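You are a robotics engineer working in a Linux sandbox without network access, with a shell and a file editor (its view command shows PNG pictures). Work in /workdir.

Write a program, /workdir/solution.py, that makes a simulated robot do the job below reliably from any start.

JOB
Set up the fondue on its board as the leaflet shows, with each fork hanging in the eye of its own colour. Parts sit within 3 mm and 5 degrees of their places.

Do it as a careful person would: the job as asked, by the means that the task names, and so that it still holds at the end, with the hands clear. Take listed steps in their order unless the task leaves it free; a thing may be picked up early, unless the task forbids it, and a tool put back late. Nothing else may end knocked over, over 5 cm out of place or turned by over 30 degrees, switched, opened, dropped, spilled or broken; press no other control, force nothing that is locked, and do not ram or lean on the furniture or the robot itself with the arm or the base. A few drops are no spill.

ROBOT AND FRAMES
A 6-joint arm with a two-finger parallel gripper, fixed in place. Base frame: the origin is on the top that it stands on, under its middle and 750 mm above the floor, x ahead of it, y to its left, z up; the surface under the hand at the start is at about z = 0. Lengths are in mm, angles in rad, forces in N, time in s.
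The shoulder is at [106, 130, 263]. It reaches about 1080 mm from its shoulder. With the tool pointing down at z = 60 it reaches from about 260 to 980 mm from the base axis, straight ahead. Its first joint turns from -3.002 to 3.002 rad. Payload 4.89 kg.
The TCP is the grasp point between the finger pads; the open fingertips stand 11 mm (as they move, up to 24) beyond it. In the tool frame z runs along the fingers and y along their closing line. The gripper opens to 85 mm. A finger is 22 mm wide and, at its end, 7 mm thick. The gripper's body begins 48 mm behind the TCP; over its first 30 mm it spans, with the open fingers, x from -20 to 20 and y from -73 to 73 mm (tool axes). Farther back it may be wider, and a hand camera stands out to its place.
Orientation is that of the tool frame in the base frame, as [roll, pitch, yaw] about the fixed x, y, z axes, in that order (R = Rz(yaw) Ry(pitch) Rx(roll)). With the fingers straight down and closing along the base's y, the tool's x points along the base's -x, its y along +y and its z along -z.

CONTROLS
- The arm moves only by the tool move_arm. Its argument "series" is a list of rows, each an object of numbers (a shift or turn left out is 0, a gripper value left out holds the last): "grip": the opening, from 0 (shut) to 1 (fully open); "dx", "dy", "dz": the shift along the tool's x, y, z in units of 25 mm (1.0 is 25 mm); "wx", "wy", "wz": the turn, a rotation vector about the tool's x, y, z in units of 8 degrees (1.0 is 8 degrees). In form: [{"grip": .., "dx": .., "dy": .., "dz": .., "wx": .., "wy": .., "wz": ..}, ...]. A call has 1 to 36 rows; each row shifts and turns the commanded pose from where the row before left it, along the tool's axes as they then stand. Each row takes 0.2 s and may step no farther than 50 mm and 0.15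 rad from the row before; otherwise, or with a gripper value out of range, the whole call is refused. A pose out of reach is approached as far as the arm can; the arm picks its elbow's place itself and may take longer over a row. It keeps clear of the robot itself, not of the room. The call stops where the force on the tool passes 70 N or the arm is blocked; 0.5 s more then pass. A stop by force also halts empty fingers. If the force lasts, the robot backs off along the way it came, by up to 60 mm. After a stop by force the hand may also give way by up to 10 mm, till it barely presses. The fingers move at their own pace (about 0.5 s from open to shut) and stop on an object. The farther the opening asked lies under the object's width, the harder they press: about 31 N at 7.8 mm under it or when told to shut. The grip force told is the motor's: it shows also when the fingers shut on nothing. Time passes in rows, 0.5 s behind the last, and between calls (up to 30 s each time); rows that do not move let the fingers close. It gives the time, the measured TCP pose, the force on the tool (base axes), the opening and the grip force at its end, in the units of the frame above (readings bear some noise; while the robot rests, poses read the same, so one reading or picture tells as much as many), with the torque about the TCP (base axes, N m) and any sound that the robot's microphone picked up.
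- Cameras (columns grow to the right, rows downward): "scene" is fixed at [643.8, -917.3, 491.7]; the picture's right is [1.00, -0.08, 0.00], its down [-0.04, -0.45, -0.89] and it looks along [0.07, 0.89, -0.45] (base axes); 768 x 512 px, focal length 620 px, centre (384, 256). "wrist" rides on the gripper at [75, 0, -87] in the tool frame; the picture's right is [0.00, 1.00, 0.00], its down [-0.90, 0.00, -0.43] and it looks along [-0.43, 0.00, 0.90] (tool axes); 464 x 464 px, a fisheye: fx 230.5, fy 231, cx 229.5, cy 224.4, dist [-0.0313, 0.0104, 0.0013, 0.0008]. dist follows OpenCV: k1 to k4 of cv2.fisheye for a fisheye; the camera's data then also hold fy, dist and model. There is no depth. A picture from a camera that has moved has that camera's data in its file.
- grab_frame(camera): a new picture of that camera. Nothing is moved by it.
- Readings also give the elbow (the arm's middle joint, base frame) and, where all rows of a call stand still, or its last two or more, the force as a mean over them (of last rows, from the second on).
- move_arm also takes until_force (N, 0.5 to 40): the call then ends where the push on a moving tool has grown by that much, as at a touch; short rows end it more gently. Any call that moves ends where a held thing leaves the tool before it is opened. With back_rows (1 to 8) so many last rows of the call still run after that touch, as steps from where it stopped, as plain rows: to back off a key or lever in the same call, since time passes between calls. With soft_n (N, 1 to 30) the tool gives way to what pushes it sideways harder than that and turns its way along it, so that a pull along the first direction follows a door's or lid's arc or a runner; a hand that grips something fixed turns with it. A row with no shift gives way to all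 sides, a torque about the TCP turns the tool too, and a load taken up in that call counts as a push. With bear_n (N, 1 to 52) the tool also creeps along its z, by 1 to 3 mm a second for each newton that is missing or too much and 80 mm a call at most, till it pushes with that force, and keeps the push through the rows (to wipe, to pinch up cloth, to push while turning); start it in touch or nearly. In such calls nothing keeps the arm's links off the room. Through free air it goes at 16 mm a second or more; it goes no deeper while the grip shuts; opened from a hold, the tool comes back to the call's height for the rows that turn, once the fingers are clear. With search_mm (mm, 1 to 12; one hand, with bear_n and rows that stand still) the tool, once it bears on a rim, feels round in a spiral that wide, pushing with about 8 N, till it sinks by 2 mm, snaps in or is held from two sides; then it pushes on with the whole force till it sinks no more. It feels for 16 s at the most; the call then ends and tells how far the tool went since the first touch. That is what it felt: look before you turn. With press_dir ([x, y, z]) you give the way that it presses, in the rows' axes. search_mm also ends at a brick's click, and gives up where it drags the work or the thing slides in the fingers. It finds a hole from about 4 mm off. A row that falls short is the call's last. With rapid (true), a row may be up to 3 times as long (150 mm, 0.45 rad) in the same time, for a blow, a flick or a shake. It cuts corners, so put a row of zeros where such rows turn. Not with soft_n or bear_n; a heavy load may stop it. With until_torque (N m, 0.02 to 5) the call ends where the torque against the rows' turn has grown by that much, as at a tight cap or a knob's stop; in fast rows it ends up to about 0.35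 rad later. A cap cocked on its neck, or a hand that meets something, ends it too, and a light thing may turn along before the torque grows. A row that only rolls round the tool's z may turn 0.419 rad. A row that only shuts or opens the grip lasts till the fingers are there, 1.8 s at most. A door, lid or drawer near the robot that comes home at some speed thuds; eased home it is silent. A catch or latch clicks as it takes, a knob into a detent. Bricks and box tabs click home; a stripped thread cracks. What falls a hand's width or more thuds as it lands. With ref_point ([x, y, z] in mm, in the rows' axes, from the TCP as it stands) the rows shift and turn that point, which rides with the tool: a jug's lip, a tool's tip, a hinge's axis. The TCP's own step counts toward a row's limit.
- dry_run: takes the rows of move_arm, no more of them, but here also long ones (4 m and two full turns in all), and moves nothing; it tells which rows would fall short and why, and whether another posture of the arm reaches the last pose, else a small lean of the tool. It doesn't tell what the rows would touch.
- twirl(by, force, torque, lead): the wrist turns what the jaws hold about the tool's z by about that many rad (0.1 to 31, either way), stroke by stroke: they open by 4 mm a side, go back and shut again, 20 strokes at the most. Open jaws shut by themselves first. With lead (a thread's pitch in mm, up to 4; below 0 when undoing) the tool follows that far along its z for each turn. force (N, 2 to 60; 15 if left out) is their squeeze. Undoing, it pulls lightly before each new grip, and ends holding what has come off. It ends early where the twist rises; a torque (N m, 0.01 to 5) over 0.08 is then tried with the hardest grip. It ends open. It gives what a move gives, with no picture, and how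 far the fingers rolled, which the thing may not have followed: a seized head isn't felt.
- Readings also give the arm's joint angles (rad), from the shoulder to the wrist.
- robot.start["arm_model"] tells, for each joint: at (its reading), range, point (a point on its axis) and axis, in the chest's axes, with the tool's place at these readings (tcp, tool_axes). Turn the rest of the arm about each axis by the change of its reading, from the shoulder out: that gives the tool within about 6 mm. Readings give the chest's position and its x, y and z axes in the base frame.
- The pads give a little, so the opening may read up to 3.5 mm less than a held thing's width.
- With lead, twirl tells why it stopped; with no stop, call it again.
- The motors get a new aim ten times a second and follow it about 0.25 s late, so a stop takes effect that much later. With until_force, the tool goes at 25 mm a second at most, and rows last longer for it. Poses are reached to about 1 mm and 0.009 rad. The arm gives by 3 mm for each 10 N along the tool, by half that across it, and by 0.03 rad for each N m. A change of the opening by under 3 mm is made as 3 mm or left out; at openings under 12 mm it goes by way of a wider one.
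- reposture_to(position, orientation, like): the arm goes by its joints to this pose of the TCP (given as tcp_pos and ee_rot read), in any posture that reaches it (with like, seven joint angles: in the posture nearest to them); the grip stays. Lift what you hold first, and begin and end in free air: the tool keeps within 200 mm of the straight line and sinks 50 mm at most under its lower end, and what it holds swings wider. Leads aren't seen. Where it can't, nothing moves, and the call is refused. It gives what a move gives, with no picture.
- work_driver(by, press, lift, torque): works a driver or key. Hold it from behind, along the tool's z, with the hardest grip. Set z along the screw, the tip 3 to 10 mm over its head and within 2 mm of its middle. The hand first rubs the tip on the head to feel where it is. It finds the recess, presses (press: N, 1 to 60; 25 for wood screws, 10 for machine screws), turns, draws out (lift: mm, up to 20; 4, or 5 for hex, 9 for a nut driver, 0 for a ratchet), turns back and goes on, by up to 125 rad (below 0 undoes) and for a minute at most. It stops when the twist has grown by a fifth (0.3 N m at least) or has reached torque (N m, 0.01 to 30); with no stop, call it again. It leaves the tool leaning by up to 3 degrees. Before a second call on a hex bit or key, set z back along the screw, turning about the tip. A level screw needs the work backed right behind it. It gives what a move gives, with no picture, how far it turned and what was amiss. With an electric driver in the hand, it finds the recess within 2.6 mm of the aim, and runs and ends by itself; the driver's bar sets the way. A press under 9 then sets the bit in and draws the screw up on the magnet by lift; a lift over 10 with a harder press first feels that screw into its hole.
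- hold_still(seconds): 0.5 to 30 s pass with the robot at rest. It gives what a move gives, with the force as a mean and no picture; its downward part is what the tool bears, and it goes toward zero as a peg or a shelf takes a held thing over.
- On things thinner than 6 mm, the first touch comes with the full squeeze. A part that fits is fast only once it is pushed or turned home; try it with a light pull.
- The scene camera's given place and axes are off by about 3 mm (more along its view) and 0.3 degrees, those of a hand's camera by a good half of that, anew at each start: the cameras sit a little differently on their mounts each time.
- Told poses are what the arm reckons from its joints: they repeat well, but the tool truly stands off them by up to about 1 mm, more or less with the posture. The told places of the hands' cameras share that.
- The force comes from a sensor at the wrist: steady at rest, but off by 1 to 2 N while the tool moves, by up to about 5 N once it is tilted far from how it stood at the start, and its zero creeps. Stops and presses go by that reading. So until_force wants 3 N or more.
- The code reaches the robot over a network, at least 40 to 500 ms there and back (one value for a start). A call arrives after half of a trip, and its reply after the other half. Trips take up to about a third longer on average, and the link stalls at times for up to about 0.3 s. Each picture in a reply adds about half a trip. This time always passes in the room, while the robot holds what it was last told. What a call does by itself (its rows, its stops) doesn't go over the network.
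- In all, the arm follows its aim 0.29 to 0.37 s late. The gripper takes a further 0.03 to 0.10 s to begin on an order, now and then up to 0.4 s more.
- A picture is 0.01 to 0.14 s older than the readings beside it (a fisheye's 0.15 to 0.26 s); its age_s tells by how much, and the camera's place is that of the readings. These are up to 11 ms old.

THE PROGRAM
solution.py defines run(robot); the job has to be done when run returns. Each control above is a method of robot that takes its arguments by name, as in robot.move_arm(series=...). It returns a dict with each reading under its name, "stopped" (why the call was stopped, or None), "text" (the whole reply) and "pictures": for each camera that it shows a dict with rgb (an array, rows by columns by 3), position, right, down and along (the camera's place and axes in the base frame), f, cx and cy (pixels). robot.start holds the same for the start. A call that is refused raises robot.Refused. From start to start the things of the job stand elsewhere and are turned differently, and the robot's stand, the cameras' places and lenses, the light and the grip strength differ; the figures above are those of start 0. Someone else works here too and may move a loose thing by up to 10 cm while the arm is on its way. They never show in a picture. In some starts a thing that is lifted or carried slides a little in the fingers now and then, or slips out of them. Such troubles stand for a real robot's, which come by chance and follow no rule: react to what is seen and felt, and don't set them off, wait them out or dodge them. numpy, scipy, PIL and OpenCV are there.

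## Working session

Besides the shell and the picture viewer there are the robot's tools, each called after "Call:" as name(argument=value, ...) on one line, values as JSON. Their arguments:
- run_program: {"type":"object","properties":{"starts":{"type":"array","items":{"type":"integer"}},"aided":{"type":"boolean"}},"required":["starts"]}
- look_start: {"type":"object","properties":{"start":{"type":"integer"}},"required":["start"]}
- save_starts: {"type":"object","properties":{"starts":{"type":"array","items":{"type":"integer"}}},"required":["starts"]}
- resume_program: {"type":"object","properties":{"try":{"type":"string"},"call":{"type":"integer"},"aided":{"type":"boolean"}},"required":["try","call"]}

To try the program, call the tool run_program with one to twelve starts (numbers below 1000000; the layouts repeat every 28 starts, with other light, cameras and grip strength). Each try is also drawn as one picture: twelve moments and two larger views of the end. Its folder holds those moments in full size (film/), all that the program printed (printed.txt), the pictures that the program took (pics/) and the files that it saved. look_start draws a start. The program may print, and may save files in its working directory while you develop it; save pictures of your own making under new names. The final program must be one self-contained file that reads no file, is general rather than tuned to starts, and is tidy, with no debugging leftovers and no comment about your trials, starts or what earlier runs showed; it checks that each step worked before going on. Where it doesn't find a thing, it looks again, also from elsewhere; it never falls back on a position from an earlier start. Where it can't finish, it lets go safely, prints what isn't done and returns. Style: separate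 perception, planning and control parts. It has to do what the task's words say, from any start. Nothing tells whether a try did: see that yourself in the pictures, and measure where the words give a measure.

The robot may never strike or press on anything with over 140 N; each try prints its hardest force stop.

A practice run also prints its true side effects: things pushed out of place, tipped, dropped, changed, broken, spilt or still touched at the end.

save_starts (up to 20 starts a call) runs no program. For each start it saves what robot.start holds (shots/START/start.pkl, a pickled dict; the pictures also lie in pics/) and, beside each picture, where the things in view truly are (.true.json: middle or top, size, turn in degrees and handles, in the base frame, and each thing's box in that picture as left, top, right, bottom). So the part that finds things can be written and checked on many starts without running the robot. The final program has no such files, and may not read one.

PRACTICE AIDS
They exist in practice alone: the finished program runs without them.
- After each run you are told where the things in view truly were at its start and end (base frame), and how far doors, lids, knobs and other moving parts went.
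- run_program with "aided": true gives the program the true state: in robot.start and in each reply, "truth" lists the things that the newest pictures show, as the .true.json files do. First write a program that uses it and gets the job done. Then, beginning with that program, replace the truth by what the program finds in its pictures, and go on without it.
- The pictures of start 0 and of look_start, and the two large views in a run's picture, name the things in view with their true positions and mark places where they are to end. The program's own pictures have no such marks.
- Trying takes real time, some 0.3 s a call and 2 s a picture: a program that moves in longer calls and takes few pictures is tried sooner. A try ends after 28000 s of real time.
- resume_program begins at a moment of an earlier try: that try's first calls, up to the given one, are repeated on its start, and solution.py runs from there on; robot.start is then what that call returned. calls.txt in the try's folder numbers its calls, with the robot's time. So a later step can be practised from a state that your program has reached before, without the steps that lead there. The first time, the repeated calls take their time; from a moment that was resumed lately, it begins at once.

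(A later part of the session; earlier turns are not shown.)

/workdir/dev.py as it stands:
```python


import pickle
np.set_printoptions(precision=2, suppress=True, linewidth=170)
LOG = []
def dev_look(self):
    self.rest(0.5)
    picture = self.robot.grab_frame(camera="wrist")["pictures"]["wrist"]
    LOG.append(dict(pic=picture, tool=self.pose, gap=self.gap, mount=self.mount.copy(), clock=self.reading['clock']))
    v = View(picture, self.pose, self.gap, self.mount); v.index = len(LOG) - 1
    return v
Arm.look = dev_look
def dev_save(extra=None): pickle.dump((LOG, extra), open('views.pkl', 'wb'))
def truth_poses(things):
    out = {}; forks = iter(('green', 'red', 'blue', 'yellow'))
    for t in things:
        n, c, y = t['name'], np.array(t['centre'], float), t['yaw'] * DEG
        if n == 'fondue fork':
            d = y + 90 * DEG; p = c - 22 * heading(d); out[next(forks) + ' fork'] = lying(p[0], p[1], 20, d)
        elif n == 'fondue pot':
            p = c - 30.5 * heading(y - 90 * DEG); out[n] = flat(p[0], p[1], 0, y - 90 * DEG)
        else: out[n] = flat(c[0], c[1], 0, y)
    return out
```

```bash
cd /workdir && ls && ls src && wc -l src/* && cat mk.sh && cat src/a_head.py src/b_set.py
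```

```text
base.py
cam0.py
data.py
dev.py
e1.py
e2.py
e3.py
e4.py
final.py
kin0.py
lib.py
m3.py
meas.py
meas2.py
mk.sh
mont.py
pics
runs
shots
solution.py
src
start0
t1.py
t2.py
t3.py
v
a_head.py
b_set.py
c1_fit.py
c2_find.py
d_kin.py
e_route.py
f_arm.py
  145 src/a_head.py
  148 src/b_set.py
  228 src/c1_fit.py
  129 src/c2_find.py
  145 src/d_kin.py
   69 src/e_route.py
   98 src/f_arm.py
  962 total
cd /workdir; cat src/*.py > final.py; cat final.py dev.py > lib.py
"""Sets up the fondue set on its board, in the order of the leaflet.

Parts of this file: geometry helpers, the set's measures, perception, planning, control, the job.
Lengths are in mm and angles in rad. A pose is a 4 x 4 matrix in the base frame.
"""
from dataclasses import dataclass, field

import cv2
import numpy as np
from scipy.spatial.transform import Rotation

# ======================================================================================
# Geometry helpers
# ======================================================================================

X, Y, Z = np.eye(3)
DEG = np.pi / 180
TURN = 2 * np.pi


def unit(v):
    v = np.asarray(v, float)
    return v / (np.linalg.norm(v, axis=-1, keepdims=True) + 1e-12)


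def pose(position=(0, 0, 0), rotation=np.eye(3)):
    T = np.eye(4)
    T[:3, :3], T[:3, 3] = rotation, position
    return T


def shift(x=0.0, y=0.0, z=0.0):
    return pose((x, y, z))


def spin(axis, angle):
    return pose(rotation=Rotation.from_rotvec(np.asarray(axis, float) * angle).as_matrix())


def step(delta):
    """The pose made of a shift (first three) and a rotation vector (last three)."""
    return pose(delta[:3], Rotation.from_rotvec(delta[3:]).as_matrix())


def difference(A, B):
    """The shift and rotation vector that lead from A to B, in A's axes."""
    D = inverse(A) @ B
    return np.r_[D[:3, 3], Rotation.from_matrix(D[:3, :3]).as_rotvec()]


def inverse(T):
    return pose(-T[:3, :3].T @ T[:3, 3], T[:3, :3].T)


def carry(T, points):
    return np.asarray(points, float) @ T[:3, :3].T + T[:3, 3]


def moved(T, by):
    return pose(T[:3, 3] + by, T[:3, :3])


def flat(x, y, z=0.0, yaw=0.0):
    return shift(x, y, z) @ spin(Z, yaw)


def yaw_of(T):
    return np.arctan2(T[1, 0], T[0, 0])


def lean_of(T):
    return np.arccos(np.clip(T[2, 2], -1, 1))


def wrap(angle, period=TURN):
    return (angle + period / 2) % period - period / 2


def heading(angle):
    return np.stack([np.cos(angle), np.sin(angle), np.zeros_like(angle)], -1)


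def hand_down(yaw=0.0, lean=0.0):
    """Fingers down, with the camera looking toward yaw; a positive lean points them away from yaw."""
    return spin(Z, yaw) @ spin(Y, lean + np.pi)


def fingertip(gap):
    """How far the fingertips stand beyond the TCP; the fingers swing on parallel links."""
    return np.sqrt(57.5 ** 2 - (gap / 2 - 5.5) ** 2) - 33.2


@dataclass
class Box:
    frame: np.ndarray
    low: tuple
    high: tuple

    def placed(self, T):
        return Box(T @ self.frame, self.low, self.high)

    def distance(self, points):
        p = carry(inverse(self.frame), points)
        d = np.maximum(self.low - p, p - self.high)
        return np.linalg.norm(np.maximum(d, 0), axis=-1) + np.minimum(d.max(-1), 0)

    def hides(self, points, eye):
        back = inverse(self.frame)
        p = carry(back, points)
        d = carry(back, eye) - p + 1e-9
        a, b = (self.low - p) / d, (self.high - p) / d
        return np.maximum(np.minimum(a, b).max(-1), 0) < np.minimum(np.maximum(a, b).min(-1), 1)


@dataclass
class Tube:
    """A cylinder round its frame's z axis, hollow if it has a bore."""
    frame: np.ndarray
    radius: float
    low: float
    high: float
    bore: float = -1e3

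    def placed(self, T):
        return Tube(T @ self.frame, self.radius, self.low, self.high, self.bore)

    def distance(self, points):
        p = carry(inverse(self.frame), points)
        r = np.hypot(p[..., 0], p[..., 1])
        a = np.maximum(r - self.radius, self.bore - r)
        b = np.maximum(self.low - p[..., 2], p[..., 2] - self.high)
        return np.hypot(np.maximum(a, 0), np.maximum(b, 0)) + np.minimum(np.maximum(a, b), 0)

    def hides(self, points, eye, skin=0.8):
        back = inverse(self.frame)
        p = carry(back, points)
        d = carry(back, eye) - p + 1e-9
        a, b = (self.low + skin - p[:, 2]) / d[:, 2], (self.high - skin - p[:, 2]) / d[:, 2]
        t0, t1 = np.maximum(np.minimum(a, b), 0), np.minimum(np.maximum(a, b), 1)
        nearest = np.clip(-np.sum(p[:, :2] * d[:, :2], 1) / np.sum(d[:, :2] ** 2, 1), t0, t1)
        r0, r1, rn = (np.linalg.norm(p[:, :2] + t[:, None] * d[:, :2], axis=1) for t in (t0, t1, nearest))
        return (t0 < t1) & (rn < self.radius - skin) & (np.maximum(r0, r1) > self.bore + skin)


ORIGIN = np.eye(4)


# ======================================================================================
# The fondue set: measures, outlines and looks
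# ======================================================================================

# Weights of red, green and blue that make a surface stand out from what lies round it.
BRIGHT, DARK = np.array([0.3, 0.4, 0.3]), np.array([-0.3, -0.4, -0.3])
BRASS, WOOD = np.array([0.4, 0.6, -0.3]), np.array([-0.1, -0.3, -0.6])
CUES = {"red": np.array([0.8, -0.4, -0.4]), "yellow": np.array([0.4, 0.4, -0.8]),
        "green": np.array([-0.6, 1.0, -0.4]), "blue": np.array([-0.7, -0.1, 0.8])}
COLOURS = tuple(CUES)

EDGE = np.dtype([("at", float, 3), ("along", float, 3), ("cap", float, 3), ("wall", float, 3), ("cue", float, 3),
                 ("girth", float), ("either", bool), ("contour", bool)])


def edges(count, **values):
    out = np.zeros(count, EDGE)
    for name, value in values.items():
        out[name] = value
    return out


def rim(radius, z, cue, centre=(0, 0), bore=False, under=False, either=False, contour=False):
    """A round edge between a flat face and a wall. The cue is high on the face's side, or on either side.

    A contour edge counts only where it is seen against the background."""
    count = int(np.clip(2.2 * radius, 18, 90))
    out = heading(np.arange(count) * TURN / count)
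    return edges(count, at=out * radius + (*centre, z), along=np.cross(Z, out), cap=-Z if under else Z,
                 wall=-out if bore else out, cue=cue, either=either, contour=contour)


def border(a, b, cue, count=24):
    """A straight contour edge of a top face that lies to the left of the way from a to b."""
    along = unit(np.subtract(b, a))
    return edges(count, at=np.linspace(a, b, count + 2)[1:-1], along=along, cap=Z, wall=np.cross(along, Z),
                 cue=cue, contour=True)


def rod(a, b, radii, cue, count=12, either=False):
    """Both flanks of a round rod."""
    return np.concatenate([edges(count, at=np.linspace(a, b, count), along=unit(np.subtract(b, a)), cue=cue,
                                 girth=side * np.linspace(*radii, count), either=either) for side in (-1, 1)])


def ring_of_balls(radius, z, size):
    count = max(1, int(np.ceil(TURN * radius / (1.3 * size))))
    return [(*(radius * heading(a)[:2]), z, size) for a in np.arange(count) * TURN / count]


@dataclass
class Shape:
    """A rigid thing in its own frame, which has z up when the thing is in its place."""
    outline: np.ndarray
    solids: list
    balls: np.ndarray = None
    symmetry: int = 0  # 0 for a round thing, else how many turned poses look the same


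BOARD_TOP = 16.0
BURNER, SNUFFER_SEAT = np.array([-60.0, 0.0]), np.array([52.0, -50.0])
LEGS = 58 * heading(np.array([90, 210, 330]) * DEG)[:, :2]
EYES = np.array([(118.0, y, 134.0) for y in (-57, -19, 19, 57)])
HANDLE_TURN = -90 * DEG
LEAFLET_SLANT = 62 * DEG
FORK_HANDLE, FORK_BLADE, FORK_REST_HEIGHT = 66.0, 110.0, 20.0


def brass_ring(centre, outer, inner, z):
    return [rim(outer, z, BRASS, centre), rim(inner, z, BRASS, centre, bore=True)]


def eye_outline(index, colour):
    centre, z = EYES[index, :2], EYES[index, 2]
    return np.concatenate([rim(11.6, z, CUES[colour], centre, contour=True),
                           rim(6.4, z, BRIGHT, centre, bore=True, either=True)])


def board_shape(eye_colours=()):
    corners = [(-150, -90, 14.5), (150, -90, 14.5), (150, 90, 14.5), (-150, 90, 14.5)]
    outline = [border(corners[i - 1], corners[i], WOOD) for i in range(4)]
    outline += brass_ring(BURNER, 34.1, 31.0, 24) + brass_ring(SNUFFER_SEAT, 26.1, 23.0, 24)
    for leg in LEGS:
        outline += brass_ring(BURNER + leg, 9.7, 6.8, 26)
    outline += [eye_outline(i, colour) for i, colour in enumerate(eye_colours)]
    solids = [Box(ORIGIN, (-149, -89, 0), (149, 89, 13.5))]
    solids += [Tube(shift(118, y), 5, 14, 135) for y in (-82, 82)]
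    solids += [Tube(shift(*eye[:2]), 11.5, 121, 134, 6.4) for eye in EYES]
    solids += [Box(ORIGIN, (113, y - 8, 123), (123, y + 8, 132)) for y in (-76, -38, 0, 38, 76)]
    return Shape(np.concatenate(outline), solids, symmetry=1)


def fork_shape(colour):
    """The origin is the handle's shoulder, which comes to rest on the eye; the tines spread along x."""
    cue = CUES[colour]
    outline = [rod((0, 0, 3), (0, 0, 61), (7, 7), cue, 18), rim(7, 0, cue, under=True),
               rim(5, FORK_HANDLE, cue, contour=True),
               rod((0, 0, -21), (0, 0, -82), (1.8, 1.8), BRIGHT, 18, either=True)]
    balls = [(0, 0, z, 8) for z in range(5, 66, 14)] + [(0, 0, -z, 4) for z in range(10, 111, 12)]
    return Shape(np.concatenate(outline), [Tube(ORIGIN, 7, 0, FORK_HANDLE), Tube(ORIGIN, 0.8, -FORK_BLADE, 0)],
                 np.array(balls, float), 1)


SHAPES = {
    "burner cup": Shape(
        np.concatenate([rim(29, 24, BRIGHT, either=True), rim(25.7, 24, BRIGHT, bore=True),
                        rim(25.7, 3.5, BRIGHT)]),
        [Tube(ORIGIN, 29, 0, 24, 25.7)], np.array(ring_of_balls(17, 12, 14))),
    "fuel tin": Shape(
        np.concatenate([rim(20, 40, CUES["blue"]), rim(23.5, 40, BRIGHT, either=True),
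                        rim(22.3, 0, DARK, under=True, contour=True)]),
        [Tube(ORIGIN, 22.3, 0, 40), Tube(ORIGIN, 23.5, 34, 40)],
        np.array(ring_of_balls(11, 12, 14) + ring_of_balls(11, 28, 14))),
    "flame ring": Shape(
        np.concatenate([rim(27.3, 15.7, CUES["yellow"], contour=True), rim(10.8, 16, BRASS, bore=True),
                        rim(28.3, 0, CUES["yellow"], under=True, contour=True)]),
        [Tube(ORIGIN, 27.5, 0, 15.7, 10.8)], np.array(ring_of_balls(19, 8, 10))),
    "snuffer": Shape(
        np.concatenate([rim(8.7, 30, DARK, contour=True), rim(20.3, 8, BRIGHT, either=True),
                        rod((0, 0, 19), (0, 0, 28), (8.8, 8.8), DARK, 5)]),
        [Tube(ORIGIN, 20.3, 0, 8), Tube(ORIGIN, 8.7, 17, 30)], np.array(ring_of_balls(13, 7, 9) + [(0, 0, 22, 11)])),
    "iron stand": Shape(
        np.concatenate([rim(64, 85.5, DARK, contour=True), rim(46, 85.5, DARK, bore=True, contour=True),
                        rim(64, 74.5, DARK, under=True, contour=True),
                        rim(46, 74.5, DARK, bore=True, under=True, contour=True)]
                       + [rod((*leg, 6), (*leg, 70), (4, 4), DARK) for leg in LEGS]),
        [Tube(ORIGIN, 64, 74.5, 85.5, 46)] + [Tube(shift(*leg), 4, 0, 75) for leg in LEGS],
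        np.array(ring_of_balls(55, 80, 11) + [(*leg, z, 6) for leg in LEGS for z in range(5, 75, 12)]), 3),
    "fondue pot": Shape(
        np.concatenate([rim(70, 71.5, CUES["red"], contour=True), rim(65, 71.5, CUES["red"], bore=True),
                        rod((78, 0, 56), (124, 0, 60), (8.6, 11.3), CUES["red"], 16)]),
        [Tube(ORIGIN, 70, 20, 71.5, 65), Tube(ORIGIN, 62, 0, 20),
         Tube(shift(z=58) @ spin(Y, 90 * DEG), 10.5, 70, 131)],
        np.array(ring_of_balls(52, 55, 19) + ring_of_balls(45, 22, 22) + [(x, 0, 58, 13) for x in (82, 100, 119)]), 1),
    "pot lid": Shape(
        np.concatenate([rim(70.8, 9.5, CUES["red"]), rim(12.5, 38, -CUES["red"] + DARK, contour=True),
                        rim(12.5, 27, -CUES["red"] + DARK, under=True, contour=True)]),
        [Tube(ORIGIN, 70.8, 0, 9.5), Tube(ORIGIN, 12.5, 27, 38), Tube(ORIGIN, 6, 10, 27)],
        np.array(ring_of_balls(63, 8, 9) + ring_of_balls(35, 12, 12) + [(0, 0, 28, 14)])),
    **{f"{colour} fork": fork_shape(colour) for colour in COLOURS},
}


def lying(x, y, z, direction):
    """The pose of a fork that lies with its shoulder here and its tines toward direction."""
    return flat(x, y, z, direction - 90 * DEG) @ spin(X, 90 * DEG)
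```

```bash
cd /workdir && cat src/c1_fit.py src/c2_find.py
```

```text
# ======================================================================================
# Perception: pictures, and the fit of an outline to their edges
# ======================================================================================

def hand_solids(tool, gap):
    """What the hand hides from its own camera."""
    tip, half = fingertip(gap), gap / 2
    solids = [Box(tool, (-40, -75, -200), (22, 75, tip - 44))]
    for frame in (tool, tool @ spin(Z, np.pi)):
        solids += [Box(frame, (-12.5, half - 1, tip - 44), (12.5, half + 10, tip + 1.5)),
                   Box(frame, (-20, half - 3, tip - 60), (20, half + 26, tip - 33))]
    return solids


def ramp(value, low, high):
    return np.clip((value - low) / (high - low), 0, 1)


def surface_looks(rgb):
    hue, saturation, value = cv2.split(cv2.cvtColor(cv2.GaussianBlur(rgb, (0, 0), 0.6), cv2.COLOR_RGB2HSV))
    value = value / np.percentile(value, 85)

    def tint(middle, width, vivid):
        return ramp(np.abs(wrap(hue - middle, 360)), width + 4, width - 3) * ramp(saturation, vivid / 2.5, vivid)

    return {"red": tint(-3, 13, 0.3), "yellow": tint(55, 18, 0.3), "green": tint(125, 30, 0.3),
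            "blue": tint(214, 22, 0.4), "wood": tint(24, 12, 0.22),
            "dark": ramp(value, 0.8, 0.5), "grey": ramp(saturation, 0.4, 0.15),
            "pale": ramp(value, 0.4, 0.65) * ramp(saturation, 0.35, 0.15)}


class View:
    """One picture with its camera. The mount is the correction of the camera's told place."""

    def __init__(self, picture, tool, gap, mount):
        self.told = pose(picture["position"], Rotation.from_matrix(
            np.column_stack([picture["right"], picture["down"], picture["along"]])).as_matrix())
        self.lens = {key: picture.get(key) for key in ("f", "fy", "cx", "cy", "dist")}
        self.tool, self.gap, self.mount = tool, gap, mount
        self.hand = hand_solids(tool, gap)
        rgb = np.asarray(picture["rgb"], np.float32)
        self.rgb = np.minimum(rgb * self.white_balance(rgb), 255)
        soft = cv2.GaussianBlur(self.rgb, (0, 0), 0.5)
        self.looks = {}
        self.slopes = [cv2.Scharr(soft, cv2.CV_32F, *order, scale=1 / 32) for order in ((1, 0), (0, 1))]

    @staticmethod
    def white_balance(rgb):
        """Gains that make the pale table grey."""
        pixels = rgb[::3, ::3].reshape(-1, 3)
        high, low = pixels.max(1), pixels.min(1)
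        pale = pixels[(high < 250) & (high > 130) & (low > 0.66 * high)]
        if len(pale) < 100:
            return np.ones(3, np.float32)
        white = np.median(pale / pale.mean(1, keepdims=True), 0)
        return (white.max() / white).astype(np.float32)

    @property
    def camera(self):
        return self.told @ self.mount

    def project(self, points):
        p, lens = carry(inverse(self.camera), points), self.lens
        r = np.hypot(p[..., 0], p[..., 1]) + 1e-9
        t = np.arctan2(r, p[..., 2])
        k = lens["dist"]
        bent = t * (1 + t ** 2 * (k[0] + t ** 2 * (k[1] + t ** 2 * (k[2] + t ** 2 * k[3])))) / r
        return np.stack([lens["f"] * bent * p[..., 0] + lens["cx"], lens["fy"] * bent * p[..., 1] + lens["cy"]], -1)

    def inside(self, pixels):
        return np.linalg.norm(pixels - (self.lens["cx"], self.lens["cy"]), axis=-1) < 0.93 * self.lens["f"]

    def sees(self, points, solids=()):
        seen = self.inside(self.project(points))
        for solid in [*self.hand, *solids]:
            seen &= ~solid.hides(points, self.camera[:3, 3])
        return seen

    @staticmethod
    def sample(image, pixels):
        pixels = np.asarray(pixels, np.float32)
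        return cv2.remap(image, pixels[..., 0], pixels[..., 1], cv2.INTER_LINEAR)

    def look(self, name):
        """How much each pixel looks like this kind of surface, from 0 to 1; "free" is what the hand doesn't hide."""
        if not self.looks:
            self.looks = surface_looks(self.rgb)
            rows, columns = np.mgrid[:self.rgb.shape[0]:4, :self.rgb.shape[1]:4] + 1.5
            x, y = (columns - self.lens["cx"]) / self.lens["f"], (rows - self.lens["cy"]) / self.lens["fy"]
            t = np.hypot(x, y)
            t_true = t * (1 - self.lens["dist"][0] * t ** 2)
            rays = np.stack([x * np.sin(t_true) / t, y * np.sin(t_true) / t, np.cos(t_true)], -1)
            free = self.sees(carry(self.camera, 400 * rays.reshape(-1, 3))).reshape(t.shape).astype(np.float32)
            self.looks["free"] = cv2.resize(cv2.erode(free, np.ones((3, 3))), self.rgb.shape[1::-1])
        return self.looks[name]

    def colour_at(self, points):
        return self.sample(self.rgb, self.project(points)[None])[0]


class Trace:
    """The visible part of a shape's outline in one view."""

    def __init__(self, view, shape, T, others=()):
        self.view, e = view, shape.outline
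        points = carry(T, e["at"])
        along, cap, wall = (e[key] @ T[:3, :3].T for key in ("along", "cap", "wall"))
        sight = unit(view.camera[:3, 3] - points)
        flank = np.cross(along, sight)
        is_rod = e["girth"] != 0
        points = points + unit(flank) * e["girth"][:, None]
        cap_seen, wall_seen = np.sum(cap * sight, 1) > 0, np.sum(wall * sight, 1) > 0
        outward = np.where(is_rod[:, None], flank * e["girth"][:, None], np.where(cap_seen[:, None], wall, cap))
        keep = is_rod | np.where(e["contour"], cap_seen != wall_seen, cap_seen | wall_seen)
        keep &= np.linalg.norm(flank, axis=1) > 0.25
        keep &= view.sees(points + 0.7 * sight, [*(s.placed(T) for s in shape.solids), *others])
        self.edges, self.points = e[keep], points[keep]
        self.pixels = view.project(self.points)
        tangent = unit(view.project(self.points + 0.1 * along[keep]) - self.pixels)
        normal = tangent[:, ::-1] * (1, -1)
        away = view.project(self.points + 0.1 * unit(outward[keep])) - self.pixels
        self.normals = normal * np.sign(np.sum(normal * away, 1))[:, None]

    def __len__(self):
        return len(self.points)

    def contrast(self, offsets):
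        """The cue's fall across each edge point, at these offsets along its normal, in levels per pixel."""
        at = self.pixels[:, None] + np.asarray(offsets)[None, :, None] * self.normals[:, None]
        dx, dy = (np.einsum("nkc,nc->nk", View.sample(s, at), self.edges["cue"]) for s in self.view.slopes)
        across = -(dx * self.normals[:, :1] + dy * self.normals[:, 1:])
        sideways = np.abs(dx * self.normals[:, 1:] - dy * self.normals[:, :1])
        return np.where(self.edges["either"][:, None], np.abs(across), across) - 0.5 * sideways

    def match(self, reach):
        """For each point, the offset of the best edge within reach and a weight for it."""
        offsets = np.arange(-reach - 1, reach + 1.01, 0.5)
        c = self.contrast(offsets)
        c = (c[:, :-2] + 2 * c[:, 1:-1] + c[:, 2:]) / 4
        offsets, rows = offsets[1:-1], np.arange(len(c))
        peak = (c[:, 1:-1] >= c[:, :-2]) & (c[:, 1:-1] >= c[:, 2:]) & (c[:, 1:-1] > 1.5)
        merit = peak * np.sqrt(np.abs(c[:, 1:-1])) * np.exp(-0.5 * (offsets[1:-1] / reach) ** 2)
        k = merit.argmax(1) + 1
        before, best, after = c[rows, k - 1], c[rows, k], c[rows, k + 1]
        fine = np.clip(0.25 * (before - after) / (before - 2 * best + after - 1e-6), -0.25, 0.25)
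        return offsets[k] + fine, peak.any(1) * best ** 2 / (best ** 2 + 25)

    def motion(self, frame):
        """How each point moves along its normal, in pixels, as it is shifted and turned in this frame."""
        pull = np.stack([np.sum((self.view.project(self.points + 0.1 * axis) - self.pixels) * self.normals, 1)
                         for axis in np.eye(3)], 1) / 0.1
        return np.hstack([pull @ frame[:3, :3], np.cross(self.points - frame[:3, 3], pull) @ frame[:3, :3]])


@dataclass
class Fit:
    pose: np.ndarray
    support: float  # the share of the visible outline that lies on edges
    points: int


EDGE_NOISE = 0.9  # px; wide, since neighbouring points err together
ON_TABLE = np.array([20, 20, 0.15, 0.001, 0.001, 0.3])


def robust(offsets, weights, reach):
    return weights / (1 + (offsets / (0.25 + 0.2 * reach)) ** 2) / EDGE_NOISE ** 2


def likeness(views, shape, T, others=(), slack=1.0):
    """A quick measure, 0 to 1, of how well the outline lies on edges at this pose."""
    traces = [t for t in (Trace(view, shape, T, others) for view in views) if len(t)]
    if not traces:
        return 0.0
    c = np.maximum(np.concatenate([t.contrast([-slack, 0, slack]).max(1) for t in traces]), 0)
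    return float(np.sum(c / (c + 6)) / (len(c) + 8))


def fit_pose(views, shape, guess, freedom=ON_TABLE, frame=None, others=(), reaches=(4, 3, 2, 1.5, 1.5, 1.5)):
    """Pulls the outline onto the edges. Freedom is the spread of the guess along and about the frame's axes."""
    frame = flat(*guess[:3, 3]) if frame is None else frame
    delta = np.zeros(6)

    def current():
        return frame @ step(delta) @ inverse(frame) @ guess

    for reach in reaches:
        H, g = np.diag(freedom ** -2.0), -delta * freedom ** -2.0
        for view in views:
            trace = Trace(view, shape, current(), others)
            if len(trace):
                offsets, weights = trace.match(reach)
                J = trace.motion(moved(frame, frame[:3, :3] @ delta[:3]))
                Jw = J.T * robust(offsets, weights, reach)
                H, g = H + Jw @ J, g + Jw @ offsets
        delta += np.linalg.solve(H, g)
    matches = [t.match(1.5) for t in (Trace(view, shape, current(), others) for view in views) if len(t)]
    count = sum(len(offsets) for offsets, _ in matches)
    hits = sum(np.sum((np.abs(offsets) < 0.9) * weights) for offsets, weights in matches)
    return Fit(current(), hits / max(count, 1), count)


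def calibrate(views, shape, guess, others=()):
    """Finds the camera's mount together with the pose of a thing on the table; the views share the mount."""
    mount, mount_error, T = views[0].mount, np.zeros(6), guess
    spread = np.r_[ON_TABLE, 2.0, 2.0, 2.5, 0.004, 0.004, 0.004, np.full(3 * len(views), 0.35)]
    sways = np.zeros((len(views), 3))
    for reach in (4, 3, 3, 2, 2, 1.5, 1.5, 1.5):
        H = np.diag(spread ** -2.0)
        g = -np.r_[0, 0, T[2, 3] - guess[2, 3], 0, 0, 0, mount_error, sways.ravel()] * spread ** -2.0
        frame = flat(*T[:3, 3])
        for i, view in enumerate(views):
            trace = Trace(view, shape, moved(T, sways[i]), others)
            if len(trace):
                offsets, weights = trace.match(reach)
                J = np.zeros((len(trace), len(spread)))
                J[:, :6], J[:, 6:12] = trace.motion(frame), -trace.motion(view.camera)
                J[:, 12 + 3 * i:15 + 3 * i] = J[:, :3]
                Jw = J.T * robust(offsets, weights, reach)
                H, g = H + Jw @ J, g + Jw @ offsets
        delta = np.linalg.solve(H, g)
        T = frame @ step(delta[:6] * (1, 1, 1, 0, 0, 1)) @ inverse(frame) @ T
        mount_error += delta[6:12]
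        sways += delta[12:].reshape(-1, 3)
        mount[:] = step(mount_error)
    return T


# ======================================================================================
# Perception: finding things
# ======================================================================================

class Floorplan:
    """What several views show, laid on level planes and seen from above."""

    def __init__(self, views, low, high, cell):
        self.views, self.low, self.cell = views, np.array(low[:2], float), cell
        self.size = tuple(int(n) for n in 4 * np.ceil((np.array(high[:2]) - self.low) / cell / 4))
        self.maps = {}

    def layers(self, z):
        """Each view with the pixel and the weight of each cell of the plane at this height."""
        x, y = np.meshgrid(*(self.low[i] + self.cell * (np.arange(0, self.size[i], 4) + 1.5) for i in (0, 1)))
        points = np.stack([x, y, np.full_like(x, z)], -1)
        for view in self.views:
            sight = view.camera[:3, 3] - points
            weight = np.clip(sight[..., 2], 0, None) * 400 ** 3 / np.linalg.norm(sight, axis=-1) ** 4
            pixels = cv2.resize(view.project(points).astype(np.float32), self.size)
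            yield view, pixels, cv2.resize(weight.astype(np.float32), self.size) * view.sample(view.look("free"), pixels)

    def blend(self, key, z, draw, unseen):
        if (key, z) not in self.maps:
            total, weights = 0.004 * unseen, 0.004
            for view, pixels, weight in self.layers(z):
                total, weights = total + weight * draw(view, pixels), weights + weight
            self.maps[key, z] = total / weights
        return self.maps[key, z]

    def look(self, name, z):
        return self.blend(name, z, lambda view, pixels: view.sample(view.look(name), pixels), 0.3)

    def slope(self, cue, either, z):
        """The cue's gradient as complex numbers of size up to one; their angle is doubled where the sign is free."""
        def draw(view, pixels):
            image = cv2.GaussianBlur(view.sample(view.rgb @ np.float32(cue), pixels), (0, 0), 0.7)
            g = (cv2.Sobel(image, cv2.CV_32F, 1, 0) + 1j * cv2.Sobel(image, cv2.CV_32F, 0, 1)) / 8
            return g * g / (np.abs(g) ** 2 + 36) if either else -g / np.sqrt(np.abs(g) ** 2 + 36)
        return self.blend((tuple(cue), either), z, draw, 0.0)

    def gather(self, image, offsets, weights):
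        """For each cell, the weighted sum of the image at these offsets from it."""
        cells = np.round(offsets / self.cell).astype(int)
        pad = np.abs(cells).max()
        image, total = np.pad(image, pad, mode="edge"), 0
        for (i, j), weight in zip(cells + pad, weights):
            total = total + weight * image[j:j + self.size[1], i:i + self.size[0]]
        return total


def circle(*radii):
    return np.vstack([r * heading(np.arange(n) * TURN / n)[:, :2] for r in radii for n in [int(min(r, 14)) + 4]])


def lattice(xs, ys):
    return np.array([(x, y) for x in xs for y in ys], float)


def on_leaflet(look, up, *across):
    return look, round(133 + up * np.sin(LEAFLET_SLANT)), lattice(across, [up * np.cos(LEAFLET_SLANT) - 27])


def fork_signs(colour):
    return [(colour, 0, lattice(range(-58, -5, 8), [-2, 2])), ("not " + colour, 0, lattice(range(-58, -5, 16), [-14, 14])),
            ("not " + colour, 0, lattice([-76, 10], [-3, 3]))]


# What a thing shows from above: kinds of surface, each at a height and at points round the thing's origin.
SIGNS = {
    "fondue board": [("wood", 16, lattice(range(-135, 136, 45), [-78, -30, 30, 78])),
                     ("not wood", 16, lattice(range(-120, 121, 40), [-108, 108])),
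                     ("not wood", 16, lattice([-168, 168], range(-60, 61, 30)))],
    "leaflet": [on_leaflet("red", -80, -120, -108, 72, 92), on_leaflet("dark", -80, 115, 130),
                on_leaflet("pale", -80, -170, -30, 0, 30, 175), on_leaflet("red", 4, 39, 137),
                on_leaflet("dark", 76, -170, -150), on_leaflet("blue", 76, 48), on_leaflet("pale", 76, 5, 85)],
    "burner cup": [("grey", 24, circle(12, 24)), ("pale", 0, circle(42))],
    "fuel tin": [("blue", 40, circle(6, 15)), ("not blue", 40, circle(32))],
    "flame ring": [("yellow", 16, circle(16, 24)), ("not yellow", 16, circle(4, 37))],
    "snuffer": [("dark", 27, circle(3)), ("not dark", 9, circle(16)), ("grey", 9, circle(16))],
    "iron stand": [("dark", 85, circle(55)), ("grey", 85, circle(55)), ("not dark", 85, circle(34, 74))],
    "fondue pot": [("red", 70, circle(68)), ("not red", 70, circle(25, 55))],
    "pot lid": [("red", 12, circle(35, 50, 64)), ("not red", 12, circle(82)), ("not red", 36, circle(5))],
    **{f"{colour} fork": fork_signs(colour) for colour in COLOURS},
}
TURN_STEPS = {"fondue board": np.arange(0, 180, 4) * DEG, "leaflet": np.arange(0, 360, 4) * DEG,
              **{f"{colour} fork": np.arange(0, 180, 7.5) * DEG for colour in COLOURS}}


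def sign_score(plan, name, z, yaw):
    turn, score = spin(Z, yaw)[:2, :2], 1.0
    for look, height, points in SIGNS[name]:
        image = plan.look(look.split()[-1], z + height)
        share = plan.gather(image, points @ turn.T, np.full(len(points), np.float32(1 / len(points))))
        score = score * (0.03 + 0.97 * (1 - share if look.startswith("not") else share))
    return score


def rim_score(plan, shape, z):
    """How well the shape's level, upward-facing rims lie on edges."""
    e = shape.outline[(shape.outline["girth"] == 0) & (shape.outline["cap"][:, 2] > 0)]
    kinds = np.column_stack([e["cue"], e["either"], e["at"][:, 2]])
    total = 0
    for kind in np.unique(kinds, axis=0):
        group = e[(kinds == kind).all(1)]
        out = (group["wall"][:, 0] - 1j * group["wall"][:, 1]).astype(np.complex64)
        total = total + plan.gather(plan.slope(kind[:3], bool(kind[3]), z + kind[4]), group["at"][:, :2],
                                    out ** 2 if kind[3] else out).real
    return np.maximum(total / len(e), 0)


def candidates(plan, name, z=0.0, count=3):
    """The likeliest (score, x, y, yaw) of a thing whose origin is at this height."""
    best, best_yaw = np.zeros(plan.size[::-1]), np.zeros(plan.size[::-1])
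    for yaw in TURN_STEPS.get(name, [0.0]):
        score = sign_score(plan, name, z, yaw)
        best_yaw[score > best] = yaw
        best = np.maximum(best, score)
    if name not in TURN_STEPS:
        best = np.sqrt(best) * rim_score(plan, SHAPES[name], z)
    best = cv2.GaussianBlur(best, (0, 0), 1.2 if name in TURN_STEPS else 0.5)
    found = []
    for _ in range(count):
        j, i = np.unravel_index(best.argmax(), best.shape)
        found.append((float(best[j, i]), *(plan.low + plan.cell * np.array([i, j])), best_yaw[j, i]))
        cv2.circle(best, (int(i), int(j)), int(35 / plan.cell), 0, -1)
    return found
```

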